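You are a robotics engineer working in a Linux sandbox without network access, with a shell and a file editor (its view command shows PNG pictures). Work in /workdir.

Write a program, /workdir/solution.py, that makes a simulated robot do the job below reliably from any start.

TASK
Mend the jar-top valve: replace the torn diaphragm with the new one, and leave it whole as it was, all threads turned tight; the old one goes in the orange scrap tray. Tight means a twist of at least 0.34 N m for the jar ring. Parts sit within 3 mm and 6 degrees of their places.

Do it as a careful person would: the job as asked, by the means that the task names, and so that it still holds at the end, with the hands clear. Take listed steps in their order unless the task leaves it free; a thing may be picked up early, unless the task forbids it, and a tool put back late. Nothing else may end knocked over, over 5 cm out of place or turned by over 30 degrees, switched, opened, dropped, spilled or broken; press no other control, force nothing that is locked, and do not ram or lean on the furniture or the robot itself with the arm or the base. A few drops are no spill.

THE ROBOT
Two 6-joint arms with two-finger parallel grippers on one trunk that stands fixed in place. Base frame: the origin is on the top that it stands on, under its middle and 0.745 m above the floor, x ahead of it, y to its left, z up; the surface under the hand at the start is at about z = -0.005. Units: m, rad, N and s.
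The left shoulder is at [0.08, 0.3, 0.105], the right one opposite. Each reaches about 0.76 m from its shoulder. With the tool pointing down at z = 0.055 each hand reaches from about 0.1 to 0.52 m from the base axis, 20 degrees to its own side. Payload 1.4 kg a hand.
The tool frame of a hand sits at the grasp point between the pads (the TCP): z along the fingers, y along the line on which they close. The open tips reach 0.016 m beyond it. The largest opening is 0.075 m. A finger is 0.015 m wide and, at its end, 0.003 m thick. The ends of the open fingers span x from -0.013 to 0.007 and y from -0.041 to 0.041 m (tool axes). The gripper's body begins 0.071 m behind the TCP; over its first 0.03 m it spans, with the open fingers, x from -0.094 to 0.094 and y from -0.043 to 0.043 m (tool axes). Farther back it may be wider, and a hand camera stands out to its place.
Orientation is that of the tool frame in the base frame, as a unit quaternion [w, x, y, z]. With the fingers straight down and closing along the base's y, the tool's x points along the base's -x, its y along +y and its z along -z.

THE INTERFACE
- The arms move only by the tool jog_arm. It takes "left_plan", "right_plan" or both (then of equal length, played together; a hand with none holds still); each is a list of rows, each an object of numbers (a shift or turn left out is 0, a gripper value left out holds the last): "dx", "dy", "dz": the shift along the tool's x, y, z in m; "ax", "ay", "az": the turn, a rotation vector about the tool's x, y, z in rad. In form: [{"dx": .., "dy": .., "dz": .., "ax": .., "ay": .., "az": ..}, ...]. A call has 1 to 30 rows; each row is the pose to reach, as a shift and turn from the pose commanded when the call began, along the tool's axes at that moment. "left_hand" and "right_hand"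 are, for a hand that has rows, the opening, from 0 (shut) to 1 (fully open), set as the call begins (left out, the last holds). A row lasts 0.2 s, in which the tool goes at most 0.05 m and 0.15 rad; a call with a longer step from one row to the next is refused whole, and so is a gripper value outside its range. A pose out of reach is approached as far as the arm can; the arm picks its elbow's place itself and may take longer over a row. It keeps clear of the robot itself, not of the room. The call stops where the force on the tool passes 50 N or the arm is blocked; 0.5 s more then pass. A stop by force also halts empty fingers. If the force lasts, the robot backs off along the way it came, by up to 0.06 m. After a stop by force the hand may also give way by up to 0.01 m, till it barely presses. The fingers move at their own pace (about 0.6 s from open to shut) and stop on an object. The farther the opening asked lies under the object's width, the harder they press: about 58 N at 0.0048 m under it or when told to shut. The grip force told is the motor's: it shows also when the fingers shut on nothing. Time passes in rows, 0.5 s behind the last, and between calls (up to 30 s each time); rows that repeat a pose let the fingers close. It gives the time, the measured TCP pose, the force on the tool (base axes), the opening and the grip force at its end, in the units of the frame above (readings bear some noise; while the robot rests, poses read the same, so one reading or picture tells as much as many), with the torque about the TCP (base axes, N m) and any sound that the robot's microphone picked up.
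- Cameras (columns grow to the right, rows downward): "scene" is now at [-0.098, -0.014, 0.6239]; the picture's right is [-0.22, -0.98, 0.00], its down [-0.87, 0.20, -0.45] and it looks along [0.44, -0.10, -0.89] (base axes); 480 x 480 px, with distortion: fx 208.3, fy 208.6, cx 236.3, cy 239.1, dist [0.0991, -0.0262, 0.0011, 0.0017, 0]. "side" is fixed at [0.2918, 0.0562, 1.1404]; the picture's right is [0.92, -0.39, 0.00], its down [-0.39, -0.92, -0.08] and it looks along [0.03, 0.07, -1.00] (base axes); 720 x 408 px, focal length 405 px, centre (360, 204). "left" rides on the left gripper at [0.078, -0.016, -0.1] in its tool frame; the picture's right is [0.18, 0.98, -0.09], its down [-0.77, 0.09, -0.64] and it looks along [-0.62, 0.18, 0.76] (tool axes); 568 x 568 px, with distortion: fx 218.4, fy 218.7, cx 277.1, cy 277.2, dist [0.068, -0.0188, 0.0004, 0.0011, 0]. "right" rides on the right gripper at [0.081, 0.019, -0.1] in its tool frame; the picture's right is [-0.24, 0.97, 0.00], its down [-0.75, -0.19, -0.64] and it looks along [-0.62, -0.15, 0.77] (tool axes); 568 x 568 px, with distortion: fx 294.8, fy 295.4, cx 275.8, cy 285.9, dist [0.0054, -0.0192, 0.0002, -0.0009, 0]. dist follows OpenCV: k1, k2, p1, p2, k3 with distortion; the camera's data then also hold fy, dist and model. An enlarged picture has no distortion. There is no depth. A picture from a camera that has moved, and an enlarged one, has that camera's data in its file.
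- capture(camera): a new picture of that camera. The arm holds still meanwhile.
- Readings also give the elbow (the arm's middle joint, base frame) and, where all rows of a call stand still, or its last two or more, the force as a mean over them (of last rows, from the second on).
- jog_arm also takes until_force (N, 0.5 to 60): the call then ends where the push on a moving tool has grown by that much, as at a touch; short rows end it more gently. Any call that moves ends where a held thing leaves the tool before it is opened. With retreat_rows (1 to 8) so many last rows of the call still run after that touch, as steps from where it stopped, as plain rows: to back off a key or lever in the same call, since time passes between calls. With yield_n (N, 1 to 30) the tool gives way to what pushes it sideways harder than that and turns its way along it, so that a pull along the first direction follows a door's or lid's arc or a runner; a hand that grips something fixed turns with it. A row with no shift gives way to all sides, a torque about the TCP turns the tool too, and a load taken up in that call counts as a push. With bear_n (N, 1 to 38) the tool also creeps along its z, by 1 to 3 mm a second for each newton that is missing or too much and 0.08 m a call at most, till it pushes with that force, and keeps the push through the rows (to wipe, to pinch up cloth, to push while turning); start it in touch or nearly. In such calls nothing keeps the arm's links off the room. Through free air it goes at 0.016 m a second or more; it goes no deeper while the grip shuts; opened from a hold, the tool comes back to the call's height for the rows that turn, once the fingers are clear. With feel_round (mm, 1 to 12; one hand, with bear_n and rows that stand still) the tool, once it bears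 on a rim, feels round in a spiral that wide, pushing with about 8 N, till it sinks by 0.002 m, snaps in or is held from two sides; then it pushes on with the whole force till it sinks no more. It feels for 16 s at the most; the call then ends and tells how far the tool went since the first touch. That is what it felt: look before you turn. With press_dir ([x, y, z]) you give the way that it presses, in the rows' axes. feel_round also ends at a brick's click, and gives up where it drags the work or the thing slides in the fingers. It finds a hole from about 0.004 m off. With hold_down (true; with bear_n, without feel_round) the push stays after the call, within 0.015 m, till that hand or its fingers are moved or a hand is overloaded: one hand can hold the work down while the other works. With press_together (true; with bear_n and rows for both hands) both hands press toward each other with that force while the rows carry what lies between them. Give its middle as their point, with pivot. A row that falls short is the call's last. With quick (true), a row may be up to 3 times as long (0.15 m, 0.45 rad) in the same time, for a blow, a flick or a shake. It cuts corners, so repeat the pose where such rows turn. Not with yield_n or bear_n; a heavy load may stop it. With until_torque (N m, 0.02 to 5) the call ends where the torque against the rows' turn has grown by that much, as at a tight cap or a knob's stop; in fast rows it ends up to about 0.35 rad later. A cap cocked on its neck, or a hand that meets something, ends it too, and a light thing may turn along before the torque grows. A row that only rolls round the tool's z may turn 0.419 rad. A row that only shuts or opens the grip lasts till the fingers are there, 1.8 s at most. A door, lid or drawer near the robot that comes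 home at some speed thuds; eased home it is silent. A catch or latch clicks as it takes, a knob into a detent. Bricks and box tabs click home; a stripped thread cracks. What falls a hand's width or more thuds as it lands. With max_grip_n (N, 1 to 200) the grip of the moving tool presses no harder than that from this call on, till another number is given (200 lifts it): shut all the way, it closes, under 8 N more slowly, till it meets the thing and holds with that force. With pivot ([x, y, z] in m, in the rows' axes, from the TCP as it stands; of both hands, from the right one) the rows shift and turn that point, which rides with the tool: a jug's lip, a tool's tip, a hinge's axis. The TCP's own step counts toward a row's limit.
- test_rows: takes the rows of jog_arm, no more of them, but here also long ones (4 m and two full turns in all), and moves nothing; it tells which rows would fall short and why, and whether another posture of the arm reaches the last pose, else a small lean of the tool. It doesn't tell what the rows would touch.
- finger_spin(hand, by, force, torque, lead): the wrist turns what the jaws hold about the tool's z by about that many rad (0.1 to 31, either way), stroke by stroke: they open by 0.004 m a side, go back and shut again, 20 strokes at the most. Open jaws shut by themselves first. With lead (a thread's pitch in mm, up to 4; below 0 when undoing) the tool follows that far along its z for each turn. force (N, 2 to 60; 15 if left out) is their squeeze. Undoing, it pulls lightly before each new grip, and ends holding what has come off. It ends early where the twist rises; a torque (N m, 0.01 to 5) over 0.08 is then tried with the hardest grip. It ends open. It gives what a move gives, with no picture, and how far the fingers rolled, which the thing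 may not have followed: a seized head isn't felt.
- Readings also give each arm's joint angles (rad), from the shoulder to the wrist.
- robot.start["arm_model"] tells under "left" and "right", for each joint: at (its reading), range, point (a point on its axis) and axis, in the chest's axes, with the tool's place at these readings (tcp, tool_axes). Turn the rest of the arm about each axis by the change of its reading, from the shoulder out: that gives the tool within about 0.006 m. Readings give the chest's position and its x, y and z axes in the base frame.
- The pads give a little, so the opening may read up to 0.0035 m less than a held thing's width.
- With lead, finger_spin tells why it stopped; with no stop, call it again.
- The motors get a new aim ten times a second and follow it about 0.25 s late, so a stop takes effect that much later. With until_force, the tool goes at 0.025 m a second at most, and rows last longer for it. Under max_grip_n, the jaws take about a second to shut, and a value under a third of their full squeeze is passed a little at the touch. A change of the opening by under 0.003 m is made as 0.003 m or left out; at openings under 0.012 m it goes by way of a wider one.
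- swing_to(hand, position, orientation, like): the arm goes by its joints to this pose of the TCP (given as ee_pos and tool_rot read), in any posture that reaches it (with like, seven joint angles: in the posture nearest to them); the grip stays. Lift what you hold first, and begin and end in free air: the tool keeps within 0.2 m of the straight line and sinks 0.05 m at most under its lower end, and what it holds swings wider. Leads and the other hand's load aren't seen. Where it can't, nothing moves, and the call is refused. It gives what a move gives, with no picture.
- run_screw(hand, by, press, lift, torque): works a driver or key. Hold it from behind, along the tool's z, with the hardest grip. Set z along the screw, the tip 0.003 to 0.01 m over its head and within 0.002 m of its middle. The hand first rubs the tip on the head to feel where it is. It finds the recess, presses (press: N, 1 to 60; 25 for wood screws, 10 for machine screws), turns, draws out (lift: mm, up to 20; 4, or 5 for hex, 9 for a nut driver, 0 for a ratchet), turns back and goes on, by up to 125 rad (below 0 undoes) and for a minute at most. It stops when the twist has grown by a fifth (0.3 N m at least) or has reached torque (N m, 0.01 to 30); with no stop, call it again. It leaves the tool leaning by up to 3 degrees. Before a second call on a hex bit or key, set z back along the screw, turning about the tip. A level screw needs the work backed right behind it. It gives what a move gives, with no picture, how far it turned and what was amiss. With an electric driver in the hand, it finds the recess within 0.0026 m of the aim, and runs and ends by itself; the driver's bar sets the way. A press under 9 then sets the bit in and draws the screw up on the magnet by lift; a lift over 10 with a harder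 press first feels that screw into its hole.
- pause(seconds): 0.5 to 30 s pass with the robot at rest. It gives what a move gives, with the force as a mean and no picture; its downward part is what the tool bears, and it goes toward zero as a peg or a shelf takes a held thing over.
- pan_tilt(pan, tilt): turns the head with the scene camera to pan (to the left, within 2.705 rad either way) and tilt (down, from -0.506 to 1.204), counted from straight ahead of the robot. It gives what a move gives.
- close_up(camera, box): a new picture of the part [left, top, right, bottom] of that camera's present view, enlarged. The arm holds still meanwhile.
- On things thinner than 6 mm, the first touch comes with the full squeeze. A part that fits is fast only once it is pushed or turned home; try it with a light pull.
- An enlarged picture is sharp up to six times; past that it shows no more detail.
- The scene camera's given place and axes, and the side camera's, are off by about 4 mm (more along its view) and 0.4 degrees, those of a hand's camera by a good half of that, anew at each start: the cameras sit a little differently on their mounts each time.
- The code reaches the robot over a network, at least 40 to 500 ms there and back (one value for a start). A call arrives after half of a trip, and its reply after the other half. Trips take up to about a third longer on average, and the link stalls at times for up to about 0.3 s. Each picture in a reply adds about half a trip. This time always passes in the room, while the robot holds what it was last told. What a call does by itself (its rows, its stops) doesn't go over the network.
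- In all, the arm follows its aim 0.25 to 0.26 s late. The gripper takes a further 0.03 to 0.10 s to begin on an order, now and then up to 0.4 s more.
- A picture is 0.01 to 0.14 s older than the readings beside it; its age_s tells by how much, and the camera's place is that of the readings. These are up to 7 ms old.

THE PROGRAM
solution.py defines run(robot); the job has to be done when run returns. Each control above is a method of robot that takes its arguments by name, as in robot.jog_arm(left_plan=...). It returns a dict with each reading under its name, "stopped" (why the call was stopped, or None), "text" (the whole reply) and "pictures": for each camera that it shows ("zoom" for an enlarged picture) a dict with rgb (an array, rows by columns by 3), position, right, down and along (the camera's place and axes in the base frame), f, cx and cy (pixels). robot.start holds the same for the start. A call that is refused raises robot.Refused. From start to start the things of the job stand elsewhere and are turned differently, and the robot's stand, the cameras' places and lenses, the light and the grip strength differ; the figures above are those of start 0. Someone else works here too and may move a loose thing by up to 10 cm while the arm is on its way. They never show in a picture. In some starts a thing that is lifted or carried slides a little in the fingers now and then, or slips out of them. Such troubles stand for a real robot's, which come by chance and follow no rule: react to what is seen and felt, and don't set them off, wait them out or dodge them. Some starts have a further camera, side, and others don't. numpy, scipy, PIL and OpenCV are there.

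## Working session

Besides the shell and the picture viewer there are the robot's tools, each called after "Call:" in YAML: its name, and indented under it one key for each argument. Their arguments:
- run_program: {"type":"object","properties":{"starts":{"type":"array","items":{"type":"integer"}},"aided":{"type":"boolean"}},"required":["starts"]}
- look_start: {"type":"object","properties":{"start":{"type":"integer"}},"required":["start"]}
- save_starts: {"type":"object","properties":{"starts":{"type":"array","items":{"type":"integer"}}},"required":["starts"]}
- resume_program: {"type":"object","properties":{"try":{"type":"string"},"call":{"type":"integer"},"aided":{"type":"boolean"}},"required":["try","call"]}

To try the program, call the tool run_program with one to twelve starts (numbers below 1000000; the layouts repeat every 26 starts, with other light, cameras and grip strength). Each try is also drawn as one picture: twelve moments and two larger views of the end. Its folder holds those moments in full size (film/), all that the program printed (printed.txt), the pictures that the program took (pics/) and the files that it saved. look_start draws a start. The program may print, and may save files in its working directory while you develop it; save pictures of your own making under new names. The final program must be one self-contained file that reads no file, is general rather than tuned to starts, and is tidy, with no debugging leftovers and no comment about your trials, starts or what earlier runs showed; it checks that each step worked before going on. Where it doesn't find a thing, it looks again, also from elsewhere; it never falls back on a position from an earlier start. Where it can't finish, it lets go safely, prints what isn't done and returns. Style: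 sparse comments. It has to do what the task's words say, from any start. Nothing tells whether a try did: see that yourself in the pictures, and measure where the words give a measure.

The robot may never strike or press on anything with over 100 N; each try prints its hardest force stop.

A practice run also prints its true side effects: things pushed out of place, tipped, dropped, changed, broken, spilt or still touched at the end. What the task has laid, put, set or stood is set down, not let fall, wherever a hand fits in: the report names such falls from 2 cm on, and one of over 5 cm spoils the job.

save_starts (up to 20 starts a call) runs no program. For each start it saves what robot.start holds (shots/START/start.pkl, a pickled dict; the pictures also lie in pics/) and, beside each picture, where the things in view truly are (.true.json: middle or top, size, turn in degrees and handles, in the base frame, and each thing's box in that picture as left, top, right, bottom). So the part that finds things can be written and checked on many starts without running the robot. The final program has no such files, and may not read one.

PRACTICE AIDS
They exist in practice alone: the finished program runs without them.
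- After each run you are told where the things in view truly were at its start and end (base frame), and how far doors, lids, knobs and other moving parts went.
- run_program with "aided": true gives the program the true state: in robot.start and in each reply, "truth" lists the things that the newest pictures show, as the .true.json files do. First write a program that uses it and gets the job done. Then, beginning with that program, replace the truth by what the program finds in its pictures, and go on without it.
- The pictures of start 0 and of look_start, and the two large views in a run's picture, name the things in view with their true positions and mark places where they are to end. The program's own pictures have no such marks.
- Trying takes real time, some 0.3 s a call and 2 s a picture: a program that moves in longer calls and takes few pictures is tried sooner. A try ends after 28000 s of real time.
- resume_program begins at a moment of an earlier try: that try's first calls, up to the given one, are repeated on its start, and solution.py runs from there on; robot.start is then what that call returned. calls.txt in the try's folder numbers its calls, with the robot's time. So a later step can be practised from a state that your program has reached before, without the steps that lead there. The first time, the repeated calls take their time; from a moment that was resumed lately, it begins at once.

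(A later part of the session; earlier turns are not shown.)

```bash
cd /workdir && grep -v follow runs/016_start1/out.txt | cut -c1-230 | sed -n '/bring new diaphragm/,$p'
```

```text
[152] > bring new diaphragm into the valve
[152] < plan left h 146 lean 12 into the valve (0,) 
[152] > use left
[152] > pick new diaphragm into the valve
[152] < plan left h 146 lean 12 into the valve (0,) 
[155]   fit#31 see_loose dia q=0.65 d [-3.1 -3.4  5.5] dt 2.2 rel [-279.9  -34.3   16.2] low [  77.8 -287.     6.1] lean 1.3 ERR [ 0.1 -2.3  5.2] tilt 0
[162]   fit#32 see_loose dia q=0.63 d [-0.1  0.6 -0. ] dt 0.1 rel [-279.9  -33.7   16.2] low [  77.2 -287.1    6. ] lean 1.4 ERR [ 0.1 -1.7  5.2] tilt 0
[168]   fit#33 see_load dia q=0.57 d [ 0.4 -0.  -0.1] dt 0.6 rel [-277.3  -31.2   30.3] low [  74.  -284.7   20.9] lean 0.5 ERR [ 0.7 -1.2  5.3] tilt 1
[168] > insert new diaphragm
[174]   fit#34 see_valve fix q=0.71 d [-1.   0.5  0.5] dt 0.1
[175]   fit#35 see_load dia q=0.61 d [-0.  0.  0.] dt 0.2 rel [ 1.2 -0.  74.8] low [-0.3  1.3 67.3] lean 0.1 ERR [ 0.2 -0.  -0.2] tilt 0
[181]   fit#36 see_valve fix q=0.72 d [0.4 0.5 0. ] dt 0.1
[182]   fit#37 see_load dia q=0.62 d [-0.   0.   0.1] dt 0.0 rel [-0.4 -1.1 66.9] low [ 1.1 -0.3 59. ] lean 0.1 ERR [-0.4 -0.1 -0.1] tilt 0
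[186]   fit#38 see_valve fix q=0.72 d [ 0.4  0.2 -0. ] dt 0.0
[187]   fit#39 see_load dia q=0.63 d [-0.  0.  0.] dt 0.1 rel [-0.5 -0.  66.6] low [-0.1 -0.5 58.7] lean 0.3 ERR [-0.5 -0.  -0.4] tilt 0
[192]   fit#40 see_valve fix q=0.72 d [-0.3  0.1  0.3] dt 0.1
[193]   fit#41 see_load dia q=0.61 d [-0.  0. -0.] dt 0.1 rel [ 0.4 -0.5 66.7] low [ 0.2  0.4 58.8] lean 0.3 ERR [ 0.4 -0.5 -0.3] tilt 0
[195]   fit#42 see_valve fix q=0.75 d [ 0.3  0.2 -0.6] dt 0.0
[196]   fit#43 see_load dia q=0.42 d [ 0.3 -0.2 -0.9] dt 0.5 rel [ 0.6 -0.4 54.6] low [ 0.3  0.7 46.1] lean 0.7 ERR [ 0.6 -0.4 -1.4] tilt 0
[200]   fit#44 see_valve fix q=0.68 d [-0.3 -0.5  0.4] dt 0.1
[201]   fit#45 see_seated dia q=0.60 d [-0.4  0.5 -0.5] dt 0.3 rel [-0.3  0.3 55.6] low [-0.4 -0.4 47.1] lean 0.2 ERR [-0.3  0.3 -0.4] tilt 0
[201] > bring spring into the valve
[201] < plan left h -10 lean 2 into the valve (0,) 
[201] > use left
[201] > pick spring into the valve
[201] < plan left h -10 lean 2 into the valve (0,) 
[203]   fit#46 see_loose spring q=0.05 d [-1.3  0.4 -2.1] dt 26.2 rel [  1.7 153.    7.2] low [-159.4  -17.2   -2. ] lean 25.3 ERR [81.7 20.  -1.8] tilt 1
[203] TROUBLE in pick the spring is not where it was
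[203] > recover spring
[205] > find spring
[208] < identify spring [199.2 248.1   4.9] lean 1 q=0.27 
[208] < plan left h 23 lean 1 into the valve (0,) 
[208] > use left
[208] > pick spring into the valve
[208] < plan left h 23 lean 1 into the valve (0,) 
[210]   fit#48 see_loose spring q=0.32 d [-1.7  1.5  0.5] dt 0.8 rel [-80.1 132.7   9.8] low [-126.  -103.9   -0.2] lean 2.1 ERR [ 0.9 -0.3  0.8] tilt 0
[215]   fit#49 see_loose spring q=0.21 d [-2.  -0.8  2.5] dt 1.7 rel [-82.1 131.9  12.3] low [-124.9 -105.6    2.4] lean 1.4 ERR [-1.1 -1.1  3.3] tilt 0
[221]   fit#50 see_load spring q=0.19 d [-0.9 -0.8  3.6] dt 1.8 rel [-82.7 131.1  30.1] low [-124.2 -106.5   21.2] lean 1.9 ERR [-1.7 -0.9  5.1] tilt 1
[221] > insert spring
[226]   fit#51 see_valve fix q=0.67 d [ 2.4 -0.4  0.5] dt 0.3
[227]   fit#52 see_load spring q=0.15 d [ 0.9  0.9 -0. ] dt 1.4 rel [-0.7  0.6 82.7] low [-0.5 -0.4 77.2] lean 1.3 ERR [2.3 2.6 5.7] tilt 3
[233]   fit#53 see_valve fix q=0.69 d [ 0.1 -0.3 -0.5] dt 0.2
[234]   fit#54 see_load spring q=0.17 d [ 0. -0. -0.] dt 0.6 rel [-0.1  0.2 81.5] low [-0.3  0.6 76. ] lean 1.0 ERR [2.9 3.2 6.5] tilt 3
[236]   fit#55 see_valve fix q=0.70 d [-0.1  0.2 -0.7] dt 0.1
[237]   fit#56 see_load spring q=0.16 d [-0.1 -0.2  1.2] dt 4.3 rel [ 0.7  0.4 70.8] low [-0.8  0.9 64.6] lean 3.6 ERR [2.7 2.4 3.8] tilt 20
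[242]   fit#57 see_valve fix q=0.68 d [1.2 0.1 1.2] dt 0.1
[243]   fit#58 see_load spring q=0.15 d [ 0.6 -0.5 -3. ] dt 10.0 rel [-2.2 -0.6 80. ] low [ 0.2  0.1 74.5] lean 9.9 ERR [2.8 2.4 1. ] tilt 20
[245]   fit#59 see_valve fix q=0.68 d [-1.2  1.2 -0.7] dt 0.2
[246]   fit#60 see_load spring q=0.24 d [-1.6 -1.8  1.6] dt 10.5 rel [-2.2 -2.7 87.2] low [ 1.7  0.2 82.1] lean 10.8 ERR [1.8 0.3 2.2] tilt 11
[248]   fit#61 see_valve fix q=0.64 d [-1.1  0.  -0.6] dt 0.2
[249]   fit#62 see_load spring q=0.27 d [-0.1 -0.2 -0.3] dt 1.1 rel [ 0.2  0.  84.7] low [-0.7  1.1 79.3] lean 1.4 ERR [1.2 0.  1.7] tilt 3
[255]   fit#63 see_valve fix q=0.64 d [0.1 0.  0.2] dt 0.1
[256]   fit#64 see_load spring q=0.28 d [-0.6 -0.1 -0.3] dt 0.3 rel [-1.1 -0.5 79.4] low [ 0.2 -0.4 73.7] lean 0.4 ERR [ 0.9 -0.5  1.4] tilt 4
[258]   fit#65 see_valve fix q=0.61 d [ 0.1 -0.5 -0. ] dt 0.0
[259]   fit#66 see_load spring q=0.28 d [0.4 0.4 0.2] dt 0.9 rel [ 0.5  0.2 63.8] low [-0.6  1.2 57.3] lean 1.4 ERR [1.5 0.2 0.8] tilt 4
[263]   fit#67 see_valve fix q=0.63 d [-0.6 -0.5  0.1] dt 0.1
[264]   fit#68 see_seated spring q=0.37 d [-0.3 -0.4  0.3] dt 0.8 rel [-1.  -0.8 63.1] low [ 0.4 -0.4 56.6] lean 0.8 ERR [0.  0.2 1.1] tilt 0
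[264] > bring bonnet into the valve
[264] < plan left h -26 lean 0 into the valve (0,) 
[264] > use left
[264] > pick bonnet into the valve
[264] < plan left h -26 lean 0 into the valve (0,) 
[266]   fit#69 see_loose bonnet q=0.55 d [-0.5 -0.5 -0.2] dt 0.1 rel [-96.3 -82.3  26.7] low [100.8 -87.7   2.5] lean 0.7 ERR [-1.3 -1.3  0.7] tilt 0
[271]   fit#70 see_loose bonnet q=0.57 d [0.2 0.7 0.2] dt 0.0 rel [-96.1 -81.7  26.9] low [100.1 -87.5   2.7] lean 0.7 ERR [-1.1 -0.7  0.9] tilt 0
[277]   fit#71 see_load bonnet q=0.55 d [ 0.4 -0.3  0.1] dt 0.6 rel [-95.8 -81.   39.8] low [ 99.2 -87.4  16.3] lean 0.6 ERR [-1.8 -1.   1.8] tilt 0
[277] > insert bonnet
[283]   fit#72 see_valve fix q=0.71 d [-0.2 -0.8  0.3] dt 0.2
[284]   fit#73 see_load bonnet q=0.60 d [-0.   0.   0.1] dt 0.0 rel [ -1.3   0.1 105.4] low [-0.6 -0.5 83.9] lean 0.8 ERR [-0.3  0.1  0.4] tilt 1
[288]   fit#74 see_valve fix q=0.72 d [ 0.8  0.5 -0.4] dt 0.2
[289]   fit#75 see_load bonnet q=0.60 d [-0.   0.   0.1] dt 0.0 rel [-1.6 -1.  88.2] low [ 1.  -0.9 65.7] lean 0.4 ERR [-0.6  0.   0.2] tilt 0
[293]   fit#76 see_valve fix q=0.72 d [-0.4  0.7 -0.1] dt 0.1
[294]   fit#77 see_load bonnet q=0.60 d [0. 0. 0.] dt 0.0 rel [-0.4 -0.7 87.4] low [ 0.7 -0.1 64.9] lean 0.1 ERR [-0.4  0.3  0.4] tilt 0
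[298]   fit#78 see_valve fix q=0.71 d [0.2 0.1 0.3] dt 0.1
[299]   fit#79 see_load bonnet q=0.60 d [-0.  0.  0.] dt 0.0 rel [-0.7 -0.4 87. ] low [ 0.2 -0.5 64.5] lean 0.2 ERR [-0.7 -0.4  0. ] tilt 0
[301]   fit#80 see_valve fix q=0.72 d [ 0.1 -1.1 -0.3] dt 0.0
[302]   fit#81 see_load bonnet q=0.59 d [-0. -0. -0.] dt 0.0 rel [ 0.2  0.8 78.9] low [-0.9  0.4 56. ] lean 0.4 ERR [-0.8 -0.2 -0.1] tilt 0
[306]   fit#82 see_valve fix q=0.71 d [0.2 0.9 0.4] dt 0.0
[307]   fit#83 see_seated bonnet q=0.61 d [0.5 1.  0. ] dt 0.3 rel [ 0.3  0.8 79.2] low [-1.   0.4 56.2] lean 0.3 ERR [-0.7 -0.2  0.2] tilt 0
[307] > bring jar ring into the valve
[307] < plan left h -72 lean 0 into the valve (0,) 
[307] > use left
[307] > pick jar ring into the valve
[307] < plan left h -72 lean 0 into the valve (0,) 
[309]   fit#84 see_loose ring q=0.45 d [ 0.3 -0.8 -0.4] dt 0.2 rel [-133.6   -1.2    9.4] low [  21.  -139.3    0.1] lean 1.0 ERR [-0.6 -1.2  0.4] tilt 0
[314]   fit#85 see_loose ring q=0.39 d [-0.3 -0.1  0.6] dt 0.1 rel [-133.9   -1.2   10. ] low [  21.1 -139.5    0.7] lean 1.1 ERR [-0.9 -1.2  1. ] tilt 0
[320]   fit#86 see_load ring q=0.31 d [0.1 0.4 0.3] dt 0.3 rel [-134.4   -0.1   25. ] low [  19.9 -140.2   16.5] lean 0.9 ERR [-1.4 -1.1  1. ] tilt 0
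[320] > insert jar ring
[324]   fit#87 see_valve fix q=0.71 d [-0.3 -0.6 -0.1] dt 0.0
[325]   fit#88 see_load ring q=0.36 d [-0.   0.  -0.2] dt 0.5 rel [ -0.2   0.5 120.5] low [ -0.9  -0.3 116.9] lean 0.8 ERR [-0.2 -0.5 -0.5] tilt 1
[327]   fit#89 see_valve fix q=0.72 d [-0.8 -0.1  0.8] dt 0.1
[328]   fit#90 see_load ring q=0.43 d [ 0.  -0.  -0.2] dt 0.2 rel [ 0.4 -0.2 71.2] low [ 0.1  0.5 65. ] lean 0.0 ERR [ 0.4 -0.2 -0.8] tilt 0
[332]   fit#91 see_valve fix q=0.72 d [ 0.2 -0.1 -0.4] dt 0.0
[333]   fit#92 see_load ring q=0.42 d [-0. -0.  0.] dt 0.0 rel [-0.4  0.2 72.3] low [-0.2 -0.4 66.1] lean 0.1 ERR [ 0.6  0.2 -0.7] tilt 0
[335]   fit#93 see_valve fix q=0.73 d [ 0.1  0.  -0.6] dt 0.0
[336]   fit#94 see_load ring q=0.43 d [-0.   0.  -0.1] dt 0.4 rel [ 0.5 -0.3 62.9] low [ 0.1  0.7 56.2] lean 0.3 ERR [ 0.5 -0.3 -1.1] tilt 0
[336] > screw_on
[337] !! jog_arm stopped in row 12 (left hand): the torque grew by the amount asked; the commanded pose is now the measured one None 
[342]   fit#95 see_valve fix q=0.71 d [ 0.4  0.  -0.2] dt 0.1
[343]   fit#96 see_seated ring q=0.39 d [0.5 0.3 0.3] dt 0.4 rel [ 0.4  0.3 62.8] low [-0.4  0.6 56. ] lean 0.5 ERR [ 0.4  0.3 -1.2] tilt 0
[343] {'name': 'jar ring', 'centre': [0.28, 0.121, 0.055], 'size': [0.056, 0.056, 0.019], 'yaw': -26.0, 'tilt': 0, 'foot_top_z': [0.045, 0.064]} 4.66 times; it has an f, cx and cy of its own
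[346] 54.0 [-27.0] None [0.18, -0.44, 3.54]
[348] 53.8 [-27.0] None [-0.45, -0.54, 3.06]
[350] 54.0 [-28.0] None [-0.5, -0.8, 2.6]
[352] 53.7 [-29.0] None [-1.03, -0.88, 2.34]
[354] 53.8 [-30.0] None [-0.78, -0.27, 2.6]
[356] 54.0 [-31.0] None [-0.25, -0.8, 2.95]
[358] 53.4 [-33.0] None [0.52, -0.8, 3.61]
[360] 53.6 [-34.0] None [-1.63, 1.2, 2.28]
[362] 53.3 [-35.0] None [-2.39, 1.38, 1.53]
[364] 53.6 [-37.0] None [-0.54, 0.83, 3.27]
[366] 53.6 [-38.0] None [-2.79, 1.98, 1.05]
[368] 53.4 [-39.0] None [-0.97, 0.71, 1.26]
[370] 53.5 [-40.0] None [-0.67, -0.34, 3.26]
[372] 53.4 [-42.0] None [-0.43, -0.87, 2.96]
[375]   fit#97 see_valve fix q=0.73 d [-0.6 -0.5  0.3] dt 0.0
[376]   fit#98 see_seated ring q=0.45 d [0.6 0.2 5. ] dt 0.3 rel [ 0.5  0.3 62.5] low [-0.3  0.7 55.8] lean 0.5 ERR [ 0.5  0.3 -0.5] tilt 0
[376] END time None cpu 31
```

View /workdir/runs/016_start1/film.png

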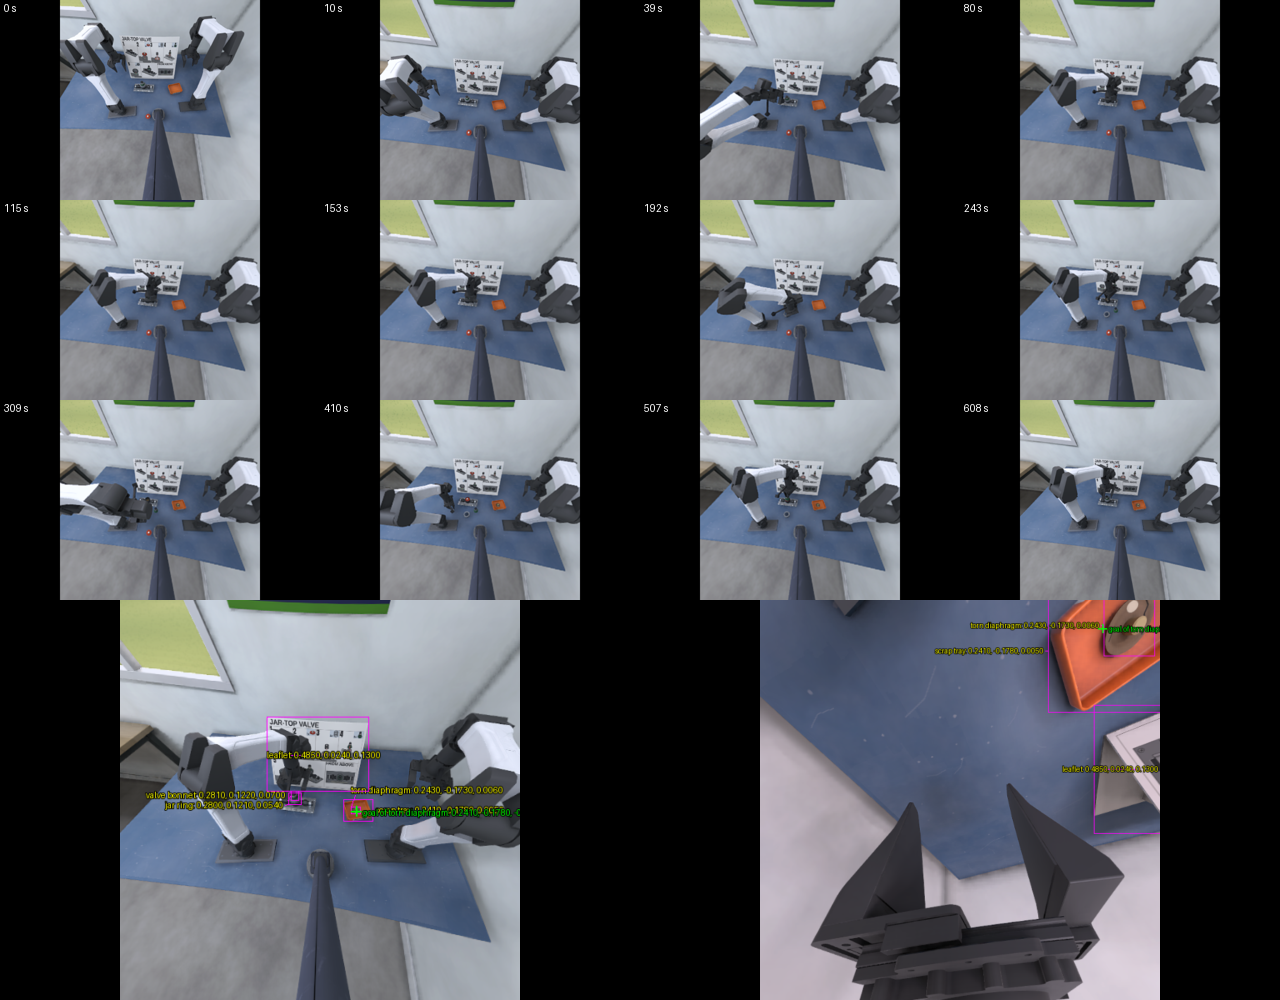

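```bash
cd /workdir && grep -v follow runs/016_start4/out.txt | grep -v "see_valve\|> use\|< plan" | cut -c1-200 | sed -n '1,/bring jar ring into/p'; sed -n '/screw_on/,$p' runs/016_start4/out.txt | head -12 | cut -c1-200;  sed -n '/screw_on/,$p' runs/016_start1/out.txt | grep follow | cut -c1-200
```

```text
[0] > prepare
[5] > find_tray
[6] > find new diaphragm
[8] < identify new diaphragm [ 333.6 -269.1    8. ] lean 1 q=0.59 
[8] > bring jar ring out of the valve
[11]   fit#5 calibrate fix q=0.68 d [-24.4   2.8  -6.8] dt 6.0
[13]   fit#6 calibrate fix q=0.67 d [-0.3  0.4  0.2] dt 0.2
[15]   fit#7 calibrate fix q=0.68 d [ 0.3 -1.2 -1.2] dt 0.3
[17]   fit#8 calibrate fix q=0.63 d [0.7 0.8 0.1] dt 0.3
[19]   fit#9 calibrate fix q=0.55 d [-0.   0.2 -0.8] dt 0.4
[19] < calibrate [ 2.  -1.2 -0.3 -3.6  3.  -2.2] [-3.2  2.5  2.9] scale 1.0566 true 1.0479 
[19] > pick jar ring out of the valve
[29] > unscrew
[30]   fit#12 see_seated ring q=0.41 d [-0.1  0.  -2.4] dt 0.1 rel [-0.1 -0.1 62.8] low [-0.  -0.1 49.2] lean 0.2 ERR [-0.1 -0.1 -1.2] tilt 0
[90]   fit#13 see_load ring q=0.36 d [ 0.1  0.4 -1.1] dt 0.5 rel [  1.8   0.3 136.8] low [ -0.7   1.9 119.3] lean 0.8 ERR [ 0.8  0.3 -0.2] tilt 1
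[90] > set_down jar ring [186. 156.  -5.] 
[92]   fit#14 see_load ring q=0.32 d [ 0. -0. -0.] dt 0.2 rel [-138.9   -4.1   28.7] low [   6.9 -131.3   17. ] lean 0.5 ERR [0.1 1.9 0.7] tilt 0
[99]   fit#15 see_loose ring q=0.42 d [0.2 0.2 0.5] dt 0.4 rel [-138.4   -3.6   10.5] low [   6.5 -130.8   -0.1] lean 0.4 ERR [-0.4  1.4  0.5] tilt 0
[99] > bring bonnet out of the valve
[99] > pick bonnet out of the valve
[111]   fit#18 see_load bonnet q=0.55 d [ 0.2  0.  -0.4] dt 0.2 rel [  0.5   0.4 116.2] low [-0.5  0.4 82.7] lean 0.1 ERR [-0.5 -0.6  0.2] tilt 0
[111] > set_down bonnet [234. 232.  -5.] 
[113]   fit#19 see_load bonnet q=0.51 d [ 0.  0. -0.] dt 0.1 rel [-91.9  72.2  43.4] low [-66.6 -88.4  13.7] lean 0.1 ERR [2.1 1.2 1.4] tilt 1
[121]   fit#20 see_loose bonnet q=0.57 d [-0.9 -0.1  1.2] dt 0.4 rel [-90.7  71.2  29.3] low [-65.8 -87.1   0.4] lean 0.4 ERR [1.3 2.2 1.3] tilt 0
[121] > bring spring out of the valve
[121] > pick spring out of the valve
[133]   fit#23 see_load spring q=0.21 d [-2.9  1.   3.7] dt 1.5 rel [-2.7 -0.1 95. ] low [ 0.  -2.9 79.9] lean 1.8 ERR [-3.7  0.9  4. ] tilt 1
[133] > set_down spring [358. 332.  -5.] 
[135]   fit#24 see_load spring q=0.20 d [-0.7 -0.1  1.7] dt 1.1 rel [ 33.  170.8  26.2] low [-162.3   27.7   14.8] lean 0.9 ERR [1.  0.8 6.2] tilt 2
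[143]   fit#25 see_loose spring q=0.30 d [3.3 0.9 1.5] dt 0.1 rel [ 36.5 173.3  11.7] low [-164.6   31.1    1. ] lean 0.1 ERR [4.5 0.3 1.7] tilt 0
[143] > bring torn diaphragm into the scrap tray
[143] > pick torn diaphragm into the scrap tray
[157]   fit#28 see_load dia q=0.55 d [ 0.5 -0.1 -0.5] dt 0.6 rel [ 0.4  0.1 82.9] low [-0.2  0.2 66.9] lean 0.7 ERR [ 0.4 -0.9 -0.1] tilt 1
[157] > set_down torn diaphragm [213.7  -8.4  -5. ] 
[159]   fit#29 see_load dia q=0.52 d [-0.  0.  0.] dt 0.1 rel [-110.1 -170.2   32.8] low [ 163.3 -100.9   19.7] lean 0.6 ERR [-5.1  0.8  1.8] tilt 0
[166]   fit#30 see_loose dia q=0.58 d [-0.1  1.2  1.6] dt 0.7 rel [-111.5 -167.    17.3] low [ 160.2 -102.4    4.9] lean 0.7 ERR [-5.5  2.   1.3] tilt 0
[166] > bring new diaphragm into the valve
[172]   fit#31 calibrate fix q=0.58 d [-18.6  11.1  -4.7] dt 2.1
[174]   fit#32 calibrate fix q=0.54 d [ 0.1  1.3 -0.5] dt 0.4
[176]   fit#33 calibrate fix q=0.65 d [ 0.8 -0.4 -0.4] dt 0.1
[178]   fit#34 calibrate fix q=0.57 d [-1.1  0.1  0.5] dt 0.1
[180]   fit#35 calibrate fix q=0.53 d [-0.3  0.4  1.6] dt 0.2
[180] < calibrate [ 0.4 -0.9  0.   2.1  2.2  0.7] [17.9  2.8  1. ] scale 1.0566 true 1.0479 
[180] > pick new diaphragm into the valve
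[183]   fit#36 see_loose dia q=0.63 d [ 0.5 -1.7 -0.3] dt 1.0 rel [   9.4 -431.2   12.2] low [407.9  17.3   0.7] lean 0.6 ERR [-2.6 -3.2  0.2] tilt 0
[189]   fit#37 see_loose dia q=0.60 d [ 0.4  0.2 -0.5] dt 0.2 rel [   9.9 -431.    11.7] low [407.8  17.7   0.2] lean 0.8 ERR [-2.1 -3.  -0.3] tilt 0
[193]   fit#38 see_load dia q=0.54 d [ 0.1 -0.1  0.1] dt 0.6 rel [   8.8 -431.2   25.5] low [407.9  16.5  13.3] lean 1.1 ERR [-2.2 -3.2 -0.5] tilt 1
[193] > insert new diaphragm
[200]   fit#40 see_load dia q=0.54 d [-0.   0.1  0.2] dt 0.1 rel [ 1.4 -2.5 86.6] low [ 1.9  1.2 70.5] lean 1.6 ERR [ 0.4 -0.5  0.6] tilt 2
[204]   fit#42 see_load dia q=0.54 d [-0.  0.  0.] dt 0.0 rel [ 1.4 -0.9 88.5] low [ 0.3  1.  72.2] lean 1.7 ERR [ 0.4 -0.9  0.5] tilt 2
[211]   fit#44 see_load dia q=0.53 d [ 0.  -0.1 -0. ] dt 0.1 rel [ 1.   4.1 75.9] low [-4.1  0.5 60.3] lean 0.8 ERR [ 0.  -0.9  0.9] tilt 1
[218]   fit#46 see_load dia q=0.53 d [0. 0. 0.] dt 0.2 rel [-1.6 -0.3 72.6] low [ 0.3 -2.2 57.1] lean 0.5 ERR [ 0.4 -0.3  0.6] tilt 0
[225]   fit#48 see_load dia q=0.58 d [-0.  -0.1 -0.1] dt 0.3 rel [ 5.4  2.  77.4] low [-1.9  4.2 61.7] lean 0.6 ERR [0.4 0.  0.4] tilt 1
[232]   fit#50 see_load dia q=0.58 d [-0. -0. -0.] dt 0.1 rel [ 2.2  4.7 79.2] low [-4.4  1.1 63.5] lean 0.7 ERR [ 1.2 -0.3  0.2] tilt 2
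[235]   fit#52 see_load dia q=0.31 d [ 0.4 -0.7 -0.8] dt 0.5 rel [-1.8 -1.2 66.8] low [ 1.3 -2.6 51.6] lean 1.0 ERR [ 0.2 -1.2 -0.2] tilt 0
[241]   fit#54 see_load dia q=0.57 d [-0.4  0.6  0.5] dt 0.3 rel [ 0.7  1.7 84.5] low [-1.6 -0.5 68.5] lean 1.4 ERR [ 0.7 -0.3  0.5] tilt 2
[243] !! jog_arm None None REACH
[243] TROUBLE in insert the right arm fell short
[243] > recover new diaphragm
[244] > set_down new diaphragm [358.   8.  -5.] 
[246]   fit#55 see_load dia q=0.52 d [-0.   0.1  0.1] dt 0.1 rel [  24.7 -164.2   31.1] low [155.7  25.   17.7] lean 3.4 ERR [ 1.7 -0.2  0.1] tilt 3
[256]   fit#56 see_loose dia q=0.60 d [-1.2  0.8 -0.7] dt 0.5 rel [  34.4 -153.2   11.5] low [144.5  34.7  -0.7] lean 0.5 ERR [-0.6 -0.2 -0.5] tilt 0
[256] > pick new diaphragm into the valve
[258]   fit#57 see_loose dia q=0.61 d [ 1.2 -0.7  0.1] dt 0.1 rel [  35.6 -153.9   11.6] low [145.1  35.7  -0.6] lean 0.6 ERR [ 0.6 -0.9 -0.4] tilt 0
[269]   fit#58 see_loose dia q=0.49 d [-0.4  1.2  0.2] dt 0.6 rel [  35.1 -152.7   11.9] low [143.9  35.4  -0.3] lean 0.2 ERR [ 0.1  0.3 -0.1] tilt 0
[277]   fit#59 see_load dia q=0.53 d [-0.4 -0.  -0.3] dt 1.1 rel [  33.5 -154.9   24.8] low [146.1  33.5  11.9] lean 1.3 ERR [ 0.5  0.1 -0.2] tilt 1
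[277] > insert new diaphragm
[284]   fit#61 see_load dia q=0.49 d [-0.   0.  -0.1] dt 0.2 rel [-0.1 -1.1 84.3] low [ 0.6 -0.9 68.2] lean 1.3 ERR [-0.1 -1.1  0.3] tilt 1
[289]   fit#63 see_load dia q=0.48 d [ 0.1 -0.   0.2] dt 0.1 rel [-1.3  0.8 75.2] low [-1.1 -2.  59.6] lean 0.9 ERR [ 0.7 -1.2  0.2] tilt 1
[296]   fit#65 see_load dia q=0.46 d [ 0. -0.  0.] dt 0.2 rel [ 1.2 -0.5 76.9] low [-0.   0.5 61.2] lean 0.8 ERR [ 0.2 -1.5 -0.1] tilt 1
[303]   fit#67 see_load dia q=0.50 d [ 0.  -0.   0.1] dt 0.1 rel [ 1.2 -1.5 72.6] low [ 0.7  0.7 57.2] lean 0.7 ERR [ 0.2 -1.5  0.6] tilt 1
[306]   fit#69 see_load dia q=0.47 d [ 0.  -0.   0.1] dt 0.2 rel [ 1.3 -1.1 74.4] low [ 0.4  0.9 58.9] lean 0.6 ERR [ 0.3 -1.1  0.4] tilt 0
[309]   fit#71 see_load dia q=0.47 d [-0.1  0.1 -0.4] dt 0.4 rel [ 1.  -1.1 62.4] low [ 0.1  0.9 47.5] lean 1.6 ERR [-0.  -1.1  0.4] tilt 1
[314]   fit#73 see_seated dia q=0.52 d [ 0.2 -0.3 -0.3] dt 0.1 rel [ 0.3 -1.1 62.3] low [ 0.3  0.2 47.4] lean 0.8 ERR [ 0.3 -1.1  0.3] tilt 0
[314] > bring spring into the valve
[316] !! jog_arm None None REACH
[316] TROUBLE in use the right arm fell short
[316] > recover spring
[319] > pick spring into the valve
[321]   fit#74 see_loose spring q=0.30 d [-0.1  0.5  0.4] dt 3.2 rel [ 35.3 171.7  12.1] low [-162.9   30.2   -0.5] lean 3.2 ERR [ 3.3 -1.3  2.1] tilt 0
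[325]   fit#75 see_loose spring q=0.23 d [ 1.  -0.2 -1.3] dt 3.9 rel [ 36.3 171.5  10.7] low [-162.7   31.8   -1.8] lean 1.0 ERR [ 4.3 -1.5  0.7] tilt 0
[331]   fit#76 see_load spring q=0.19 d [-1.5 -0.7  2.4] dt 1.5 rel [ 35.3 170.1  25.6] low [-161.6   30.6   12.3] lean 1.1 ERR [ 2.3 -2.9  2.6] tilt 0
[331] > insert spring
[336]   fit#78 see_load spring q=0.20 d [ 1.2  1.3 -0.6] dt 1.4 rel [ 2.9  1.3 91.9] low [-2.3  2.6 77. ] lean 1.9 ERR [-0.1  0.3  1.9] tilt 1
[339]   fit#80 see_load spring q=0.19 d [-0.  0. -0.] dt 0.9 rel [ 0.6 -1.2 92.2] low [ 0.5  0.4 77.2] lean 1.6 ERR [-0.4  0.8  1.2] tilt 0
[344]   fit#82 see_load spring q=0.17 d [-0.1  0.   0.1] dt 0.2 rel [-0.7 -1.  88.6] low [ 0.7 -0.9 73.9] lean 0.3 ERR [-0.7  1.   1.6] tilt 2
[348]   fit#84 see_load spring q=0.17 d [0. 0. 0.] dt 0.2 rel [ 0.1  0.1 88.3] low [-0.4 -0.1 73.6] lean 0.3 ERR [0.1 1.1 1.3] tilt 2
[351]   fit#86 see_load spring q=0.25 d [-0.6 -1.6 -0.3] dt 2.7 rel [-0.6 -1.2 70.6] low [ 1.3 -1.1 56.8] lean 2.8 ERR [-0.6 -0.2  1.6] tilt 2
[356]   fit#88 see_seated spring q=0.21 d [ 0.2 -1.1 -0. ] dt 1.8 rel [ 0.3 -1.3 69.9] low [ 1.  -0.1 56.2] lean 1.9 ERR [ 0.3 -0.3  0.9] tilt 0
[356] > bring bonnet into the valve
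[356] > pick bonnet into the valve
[358]   fit#89 see_loose bonnet q=0.56 d [0.5 0.5 0. ] dt 0.2 rel [-89.9  72.1  29.5] low [-66.5 -86.3   0.3] lean 0.5 ERR [2.1 3.1 1.5] tilt 0
[363]   fit#90 see_loose bonnet q=0.54 d [ 0.1 -0.9  0.3] dt 0.2 rel [-89.8  71.1  29.8] low [-65.6 -86.3   0.6] lean 0.3 ERR [2.2 2.1 1.8] tilt 0
[368]   fit#91 see_load bonnet q=0.51 d [-0.3  0.2  0.1] dt 0.1 rel [-91.4  72.   44.3] low [-66.6 -88.   14.4] lean 0.5 ERR [2.6 2.  1.3] tilt 1
[368] > insert bonnet
[373]   fit#93 see_load bonnet q=0.53 d [ 0.  -0.  -0.1] dt 0.1 rel [  0.9   0.4 116.6] low [-0.6  0.6 83.1] lean 0.4 ERR [-0.1 -0.6  0.6] tilt 1
[380]   fit#95 see_load bonnet q=0.56 d [-0.1  0.1  0.2] dt 0.2 rel [-0.2 -0.7 97.3] low [ 0.8 -0.2 64.8] lean 0.2 ERR [-0.2  0.3  0.3] tilt 0
[386]   fit#97 see_load bonnet q=0.56 d [-0.   0.   0.1] dt 0.1 rel [-0.3 -0.3 98.4] low [ 0.3 -0.4 65.9] lean 0.1 ERR [-0.3 -0.3  0.4] tilt 0
[392]   fit#99 see_load bonnet q=0.56 d [-0.  0.  0.] dt 0.0 rel [ 0.4 -0.3 98.5] low [ 0.2  0.3 66. ] lean 0.1 ERR [ 0.4 -0.3  0.5] tilt 0
[395]   fit#101 see_load bonnet q=0.55 d [-0.  0. -0.] dt 0.0 rel [ 0.3  0.6 88.3] low [-0.6  0.2 56.3] lean 0.1 ERR [ 0.3 -0.4  0.3] tilt 0
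[400]   fit#103 see_seated bonnet q=0.57 d [ 0.2  0.7 -0.2] dt 0.2 rel [ 0.4  0.7 88. ] low [-0.6  0.2 56.1] lean 0.1 ERR [ 0.4 -0.3  1. ] tilt 0
[400] > bring jar ring into the valve
[449] > screw_on
[450] !! jog_arm stopped in row 16 (left hand): the torque grew by the amount asked; the commanded pose is now the measured one None 
[450] < follow l at [324.7 159.3  76.2] h -72 lean 0 err [0. 0. 0.] [0. 0. 0.] F [ 0.7  0.  -0.4] Mz -0.05 w 61.2 
[451] < follow l at [324.8 159.4  76.1] h -72 lean 0 err [ 0.1  0.1 -0.1] [-0.  -0.   0.2] F [-0.3  0.4  0. ] Mz -0.01 w 74.9 
[452] < follow l at [325.7 158.5  75.1] h 28 lean 1 err [ 0.9 -0.8 -1.3] [0.2 0.1 0.2] F [ 1.4 -1.  -0.4] Mz -0.05 w 74.9 
[453] < follow l at [325.7 158.4  75. ] h 28 lean 1 err [ 0.9 -0.9 -1.4] [0.1 0.1 0.2] F [ 0.8 -0.6 -1.4] Mz -0.02 w 74.9 
[454] < follow l at [324.2 159.3  75.5] h 28 lean 1 err [-0.6 -0.  -0.9] [0.1 0.1 0.2] F [ 4.2 -1.4  0.4] Mz 0.01 w 74.9 
[455]   fit#119 see_valve fix q=0.68 d [1.2 0.9 0.3] dt 0.0
[456]   fit#120 see_seated ring q=0.41 d [ 0.7  0.4 -0.8] dt 0.2 rel [ 0.9  0.3 68.7] low [-0.4  0.7 54.9] lean 0.2 ERR [ 0.9  0.3 -0.3] tilt 0
[456] {'name': 'jar ring', 'centre': [0.316, 0.158, 0.063], 'size': [0.062, 0.062, 0.021], 'yaw': -91.0, 'tilt': 0, 'foot_top_z': [0.053, 0.074]} 4.67 times; it has an f, cx and cy of its own
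[457] < follow l at [324.  159.2  75.6] h 28 lean 1 err [-0.8 -0.  -0.7] [ 0.1 -0.1  0.2] F [ 0.  -1.6 -0.6] Mz -0.08 w 61.0 
[458] < follow l at [324.2 158.7  75.4] h 28 lean 0 err [-1.8  0.1  4.2] [ 0.  -0.2  0.2] F [-1.8  0.   2.6] Mz -0.02 w 61.0 
[337] < follow l at [278.5 115.3  71.2] h -81 lean 1 err [0. 0. 0.] [0. 0. 0.] F [-0.1  0.8  0.2] Mz 0.0 w 54.6 
[338] < follow l at [278.4 115.1  71.2] h -81 lean 1 err [-0.1 -0.2  0. ] [-0.   0.2  0. ] F [-0.1  0.2  0. ] Mz 0.0 w 74.5 
[339] < follow l at [277.8 115.2  69.6] h 4 lean 0 err [-1.5 -1.  -0.9] [ 0.1 -0.  -0.2] F [-1.8  1.3 -0.9] Mz -0.08 w 74.5 
[340] < follow l at [278.2 115.6  69.6] h 4 lean 0 err [-1.1 -0.7 -0.9] [ 0.1 -0.  -0. ] F [ 0.1 -0.9  0.6] Mz -0.01 w 74.5 
[341] < follow l at [279.  116.7  69.4] h 4 lean 0 err [-0.3  0.5 -1.1] [ 0.  -0.   0.1] F [-0.3 -0.6 -0.4] Mz 0.01 w 74.5 
[344] < follow l at [279.  116.7  70.2] h 4 lean 1 err [-0.3  0.5 -0.3] [0.  0.3 0.1] F [-2.3  1.8  0.1] Mz 0.05 w 54.6 
[345] < follow l at [279.3 116.3  69.9] h 4 lean 0 err [-0.2  0.4  4.6] [-0.   0.1  0.1] F [-0.8 -0.4  2.6] Mz 0.0 w 54.6 
[347] < follow l at [279.2 116.3  69.9] h 4 lean 0 err [-0.3  0.3  4.6] [-0.   0.1  0.9] F [ 0.3 -1.1  3.5] Mz 0.06 w 54.6 
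[349] < follow l at [279.2 116.3  69.8] h 3 lean 0 err [-0.3  0.4  4.5] [-0.   0.   1.3] F [-0.6 -0.7  3.4] Mz 0.08 w 54.6 
[351] < follow l at [279.2 116.3  69.8] h 2 lean 0 err [-0.2  0.4  4.5] [-0.1 -0.1  1.3] F [-0.5  0.   2.2] Mz 0.12 w 54.6 
[353] < follow l at [279.1 116.3  69.8] h 1 lean 0 err [-0.3  0.4  4.5] [-0.1 -0.1  1.4] F [-0.4 -0.2  3.4] Mz 0.14 w 54.6 
[355] < follow l at [279.2 116.4  69.7] h -0 lean 0 err [-0.2  0.5  4.4] [-0.3 -0.2  1.4] F [-0.3 -0.6  3.6] Mz 0.13 w 54.6 
[357] < follow l at [278.7 115.8  69.9] h -2 lean 0 err [-0.7 -0.1  4.6] [-0.2 -0.2  1.1] F [-0.5 -0.1  3.1] Mz 0.1 w 54.6 
[359] < follow l at [278.6 115.8  69.9] h -3 lean 0 err [-0.8 -0.1  4.6] [-0.2 -0.2  0.9] F [-0.3  0.9  2.3] Mz 0.04 w 54.6 
[361] < follow l at [278.9 116.1  69.9] h -4 lean 0 err [-0.5  0.2  4.6] [-0.3 -0.2  0.9] F [-1.3  0.1  2.5] Mz 0.06 w 54.6 
[363] < follow l at [278.7 115.7  69.8] h -6 lean 0 err [-0.7 -0.2  4.5] [-0.3 -0.3  0.7] F [-1.2  0.6  4.2] Mz 0.11 w 54.6 
[365] < follow l at [278.8 115.8  69.8] h -7 lean 0 err [-0.6 -0.   4.5] [-0.2 -0.1  0.7] F [-1.4 -0.2  2.4] Mz 0.06 w 54.6 
[367] < follow l at [279.  116.   69.8] h -8 lean 0 err [-0.3  0.2  4.5] [-0.3 -0.   0.6] F [-1.1 -0.6  1.8] Mz 0.03 w 54.6 
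[369] < follow l at [278.8 115.9  69.8] h -9 lean 0 err [-0.5  0.1  4.5] [-0.3 -0.1  1. ] F [-0.7  0.4  2.8] Mz 0.09 w 54.6 
[371] < follow l at [278.9 116.   69.8] h -10 lean 0 err [-0.4  0.2  4.5] [-0.3  0.1  0.6] F [-0.3  0.4  3.3] Mz 0.08 w 54.6 
[373] < follow l at [279.9 115.2  68.4] h -10 lean 0 err [ 0.6 -0.6  3.1] [-0.4  0.   0.7] F [-0.8  0.3  0.6] Mz 0.05 w 74.5 
[374] < follow l at [279.9 115.7  92.7] h -11 lean 0 err [ 0.5 -0.1 -2.6] [-0.2  0.2  0.3] F [ 0.2 -0.9 -1.2] Mz 0.03 w 74.5 
```

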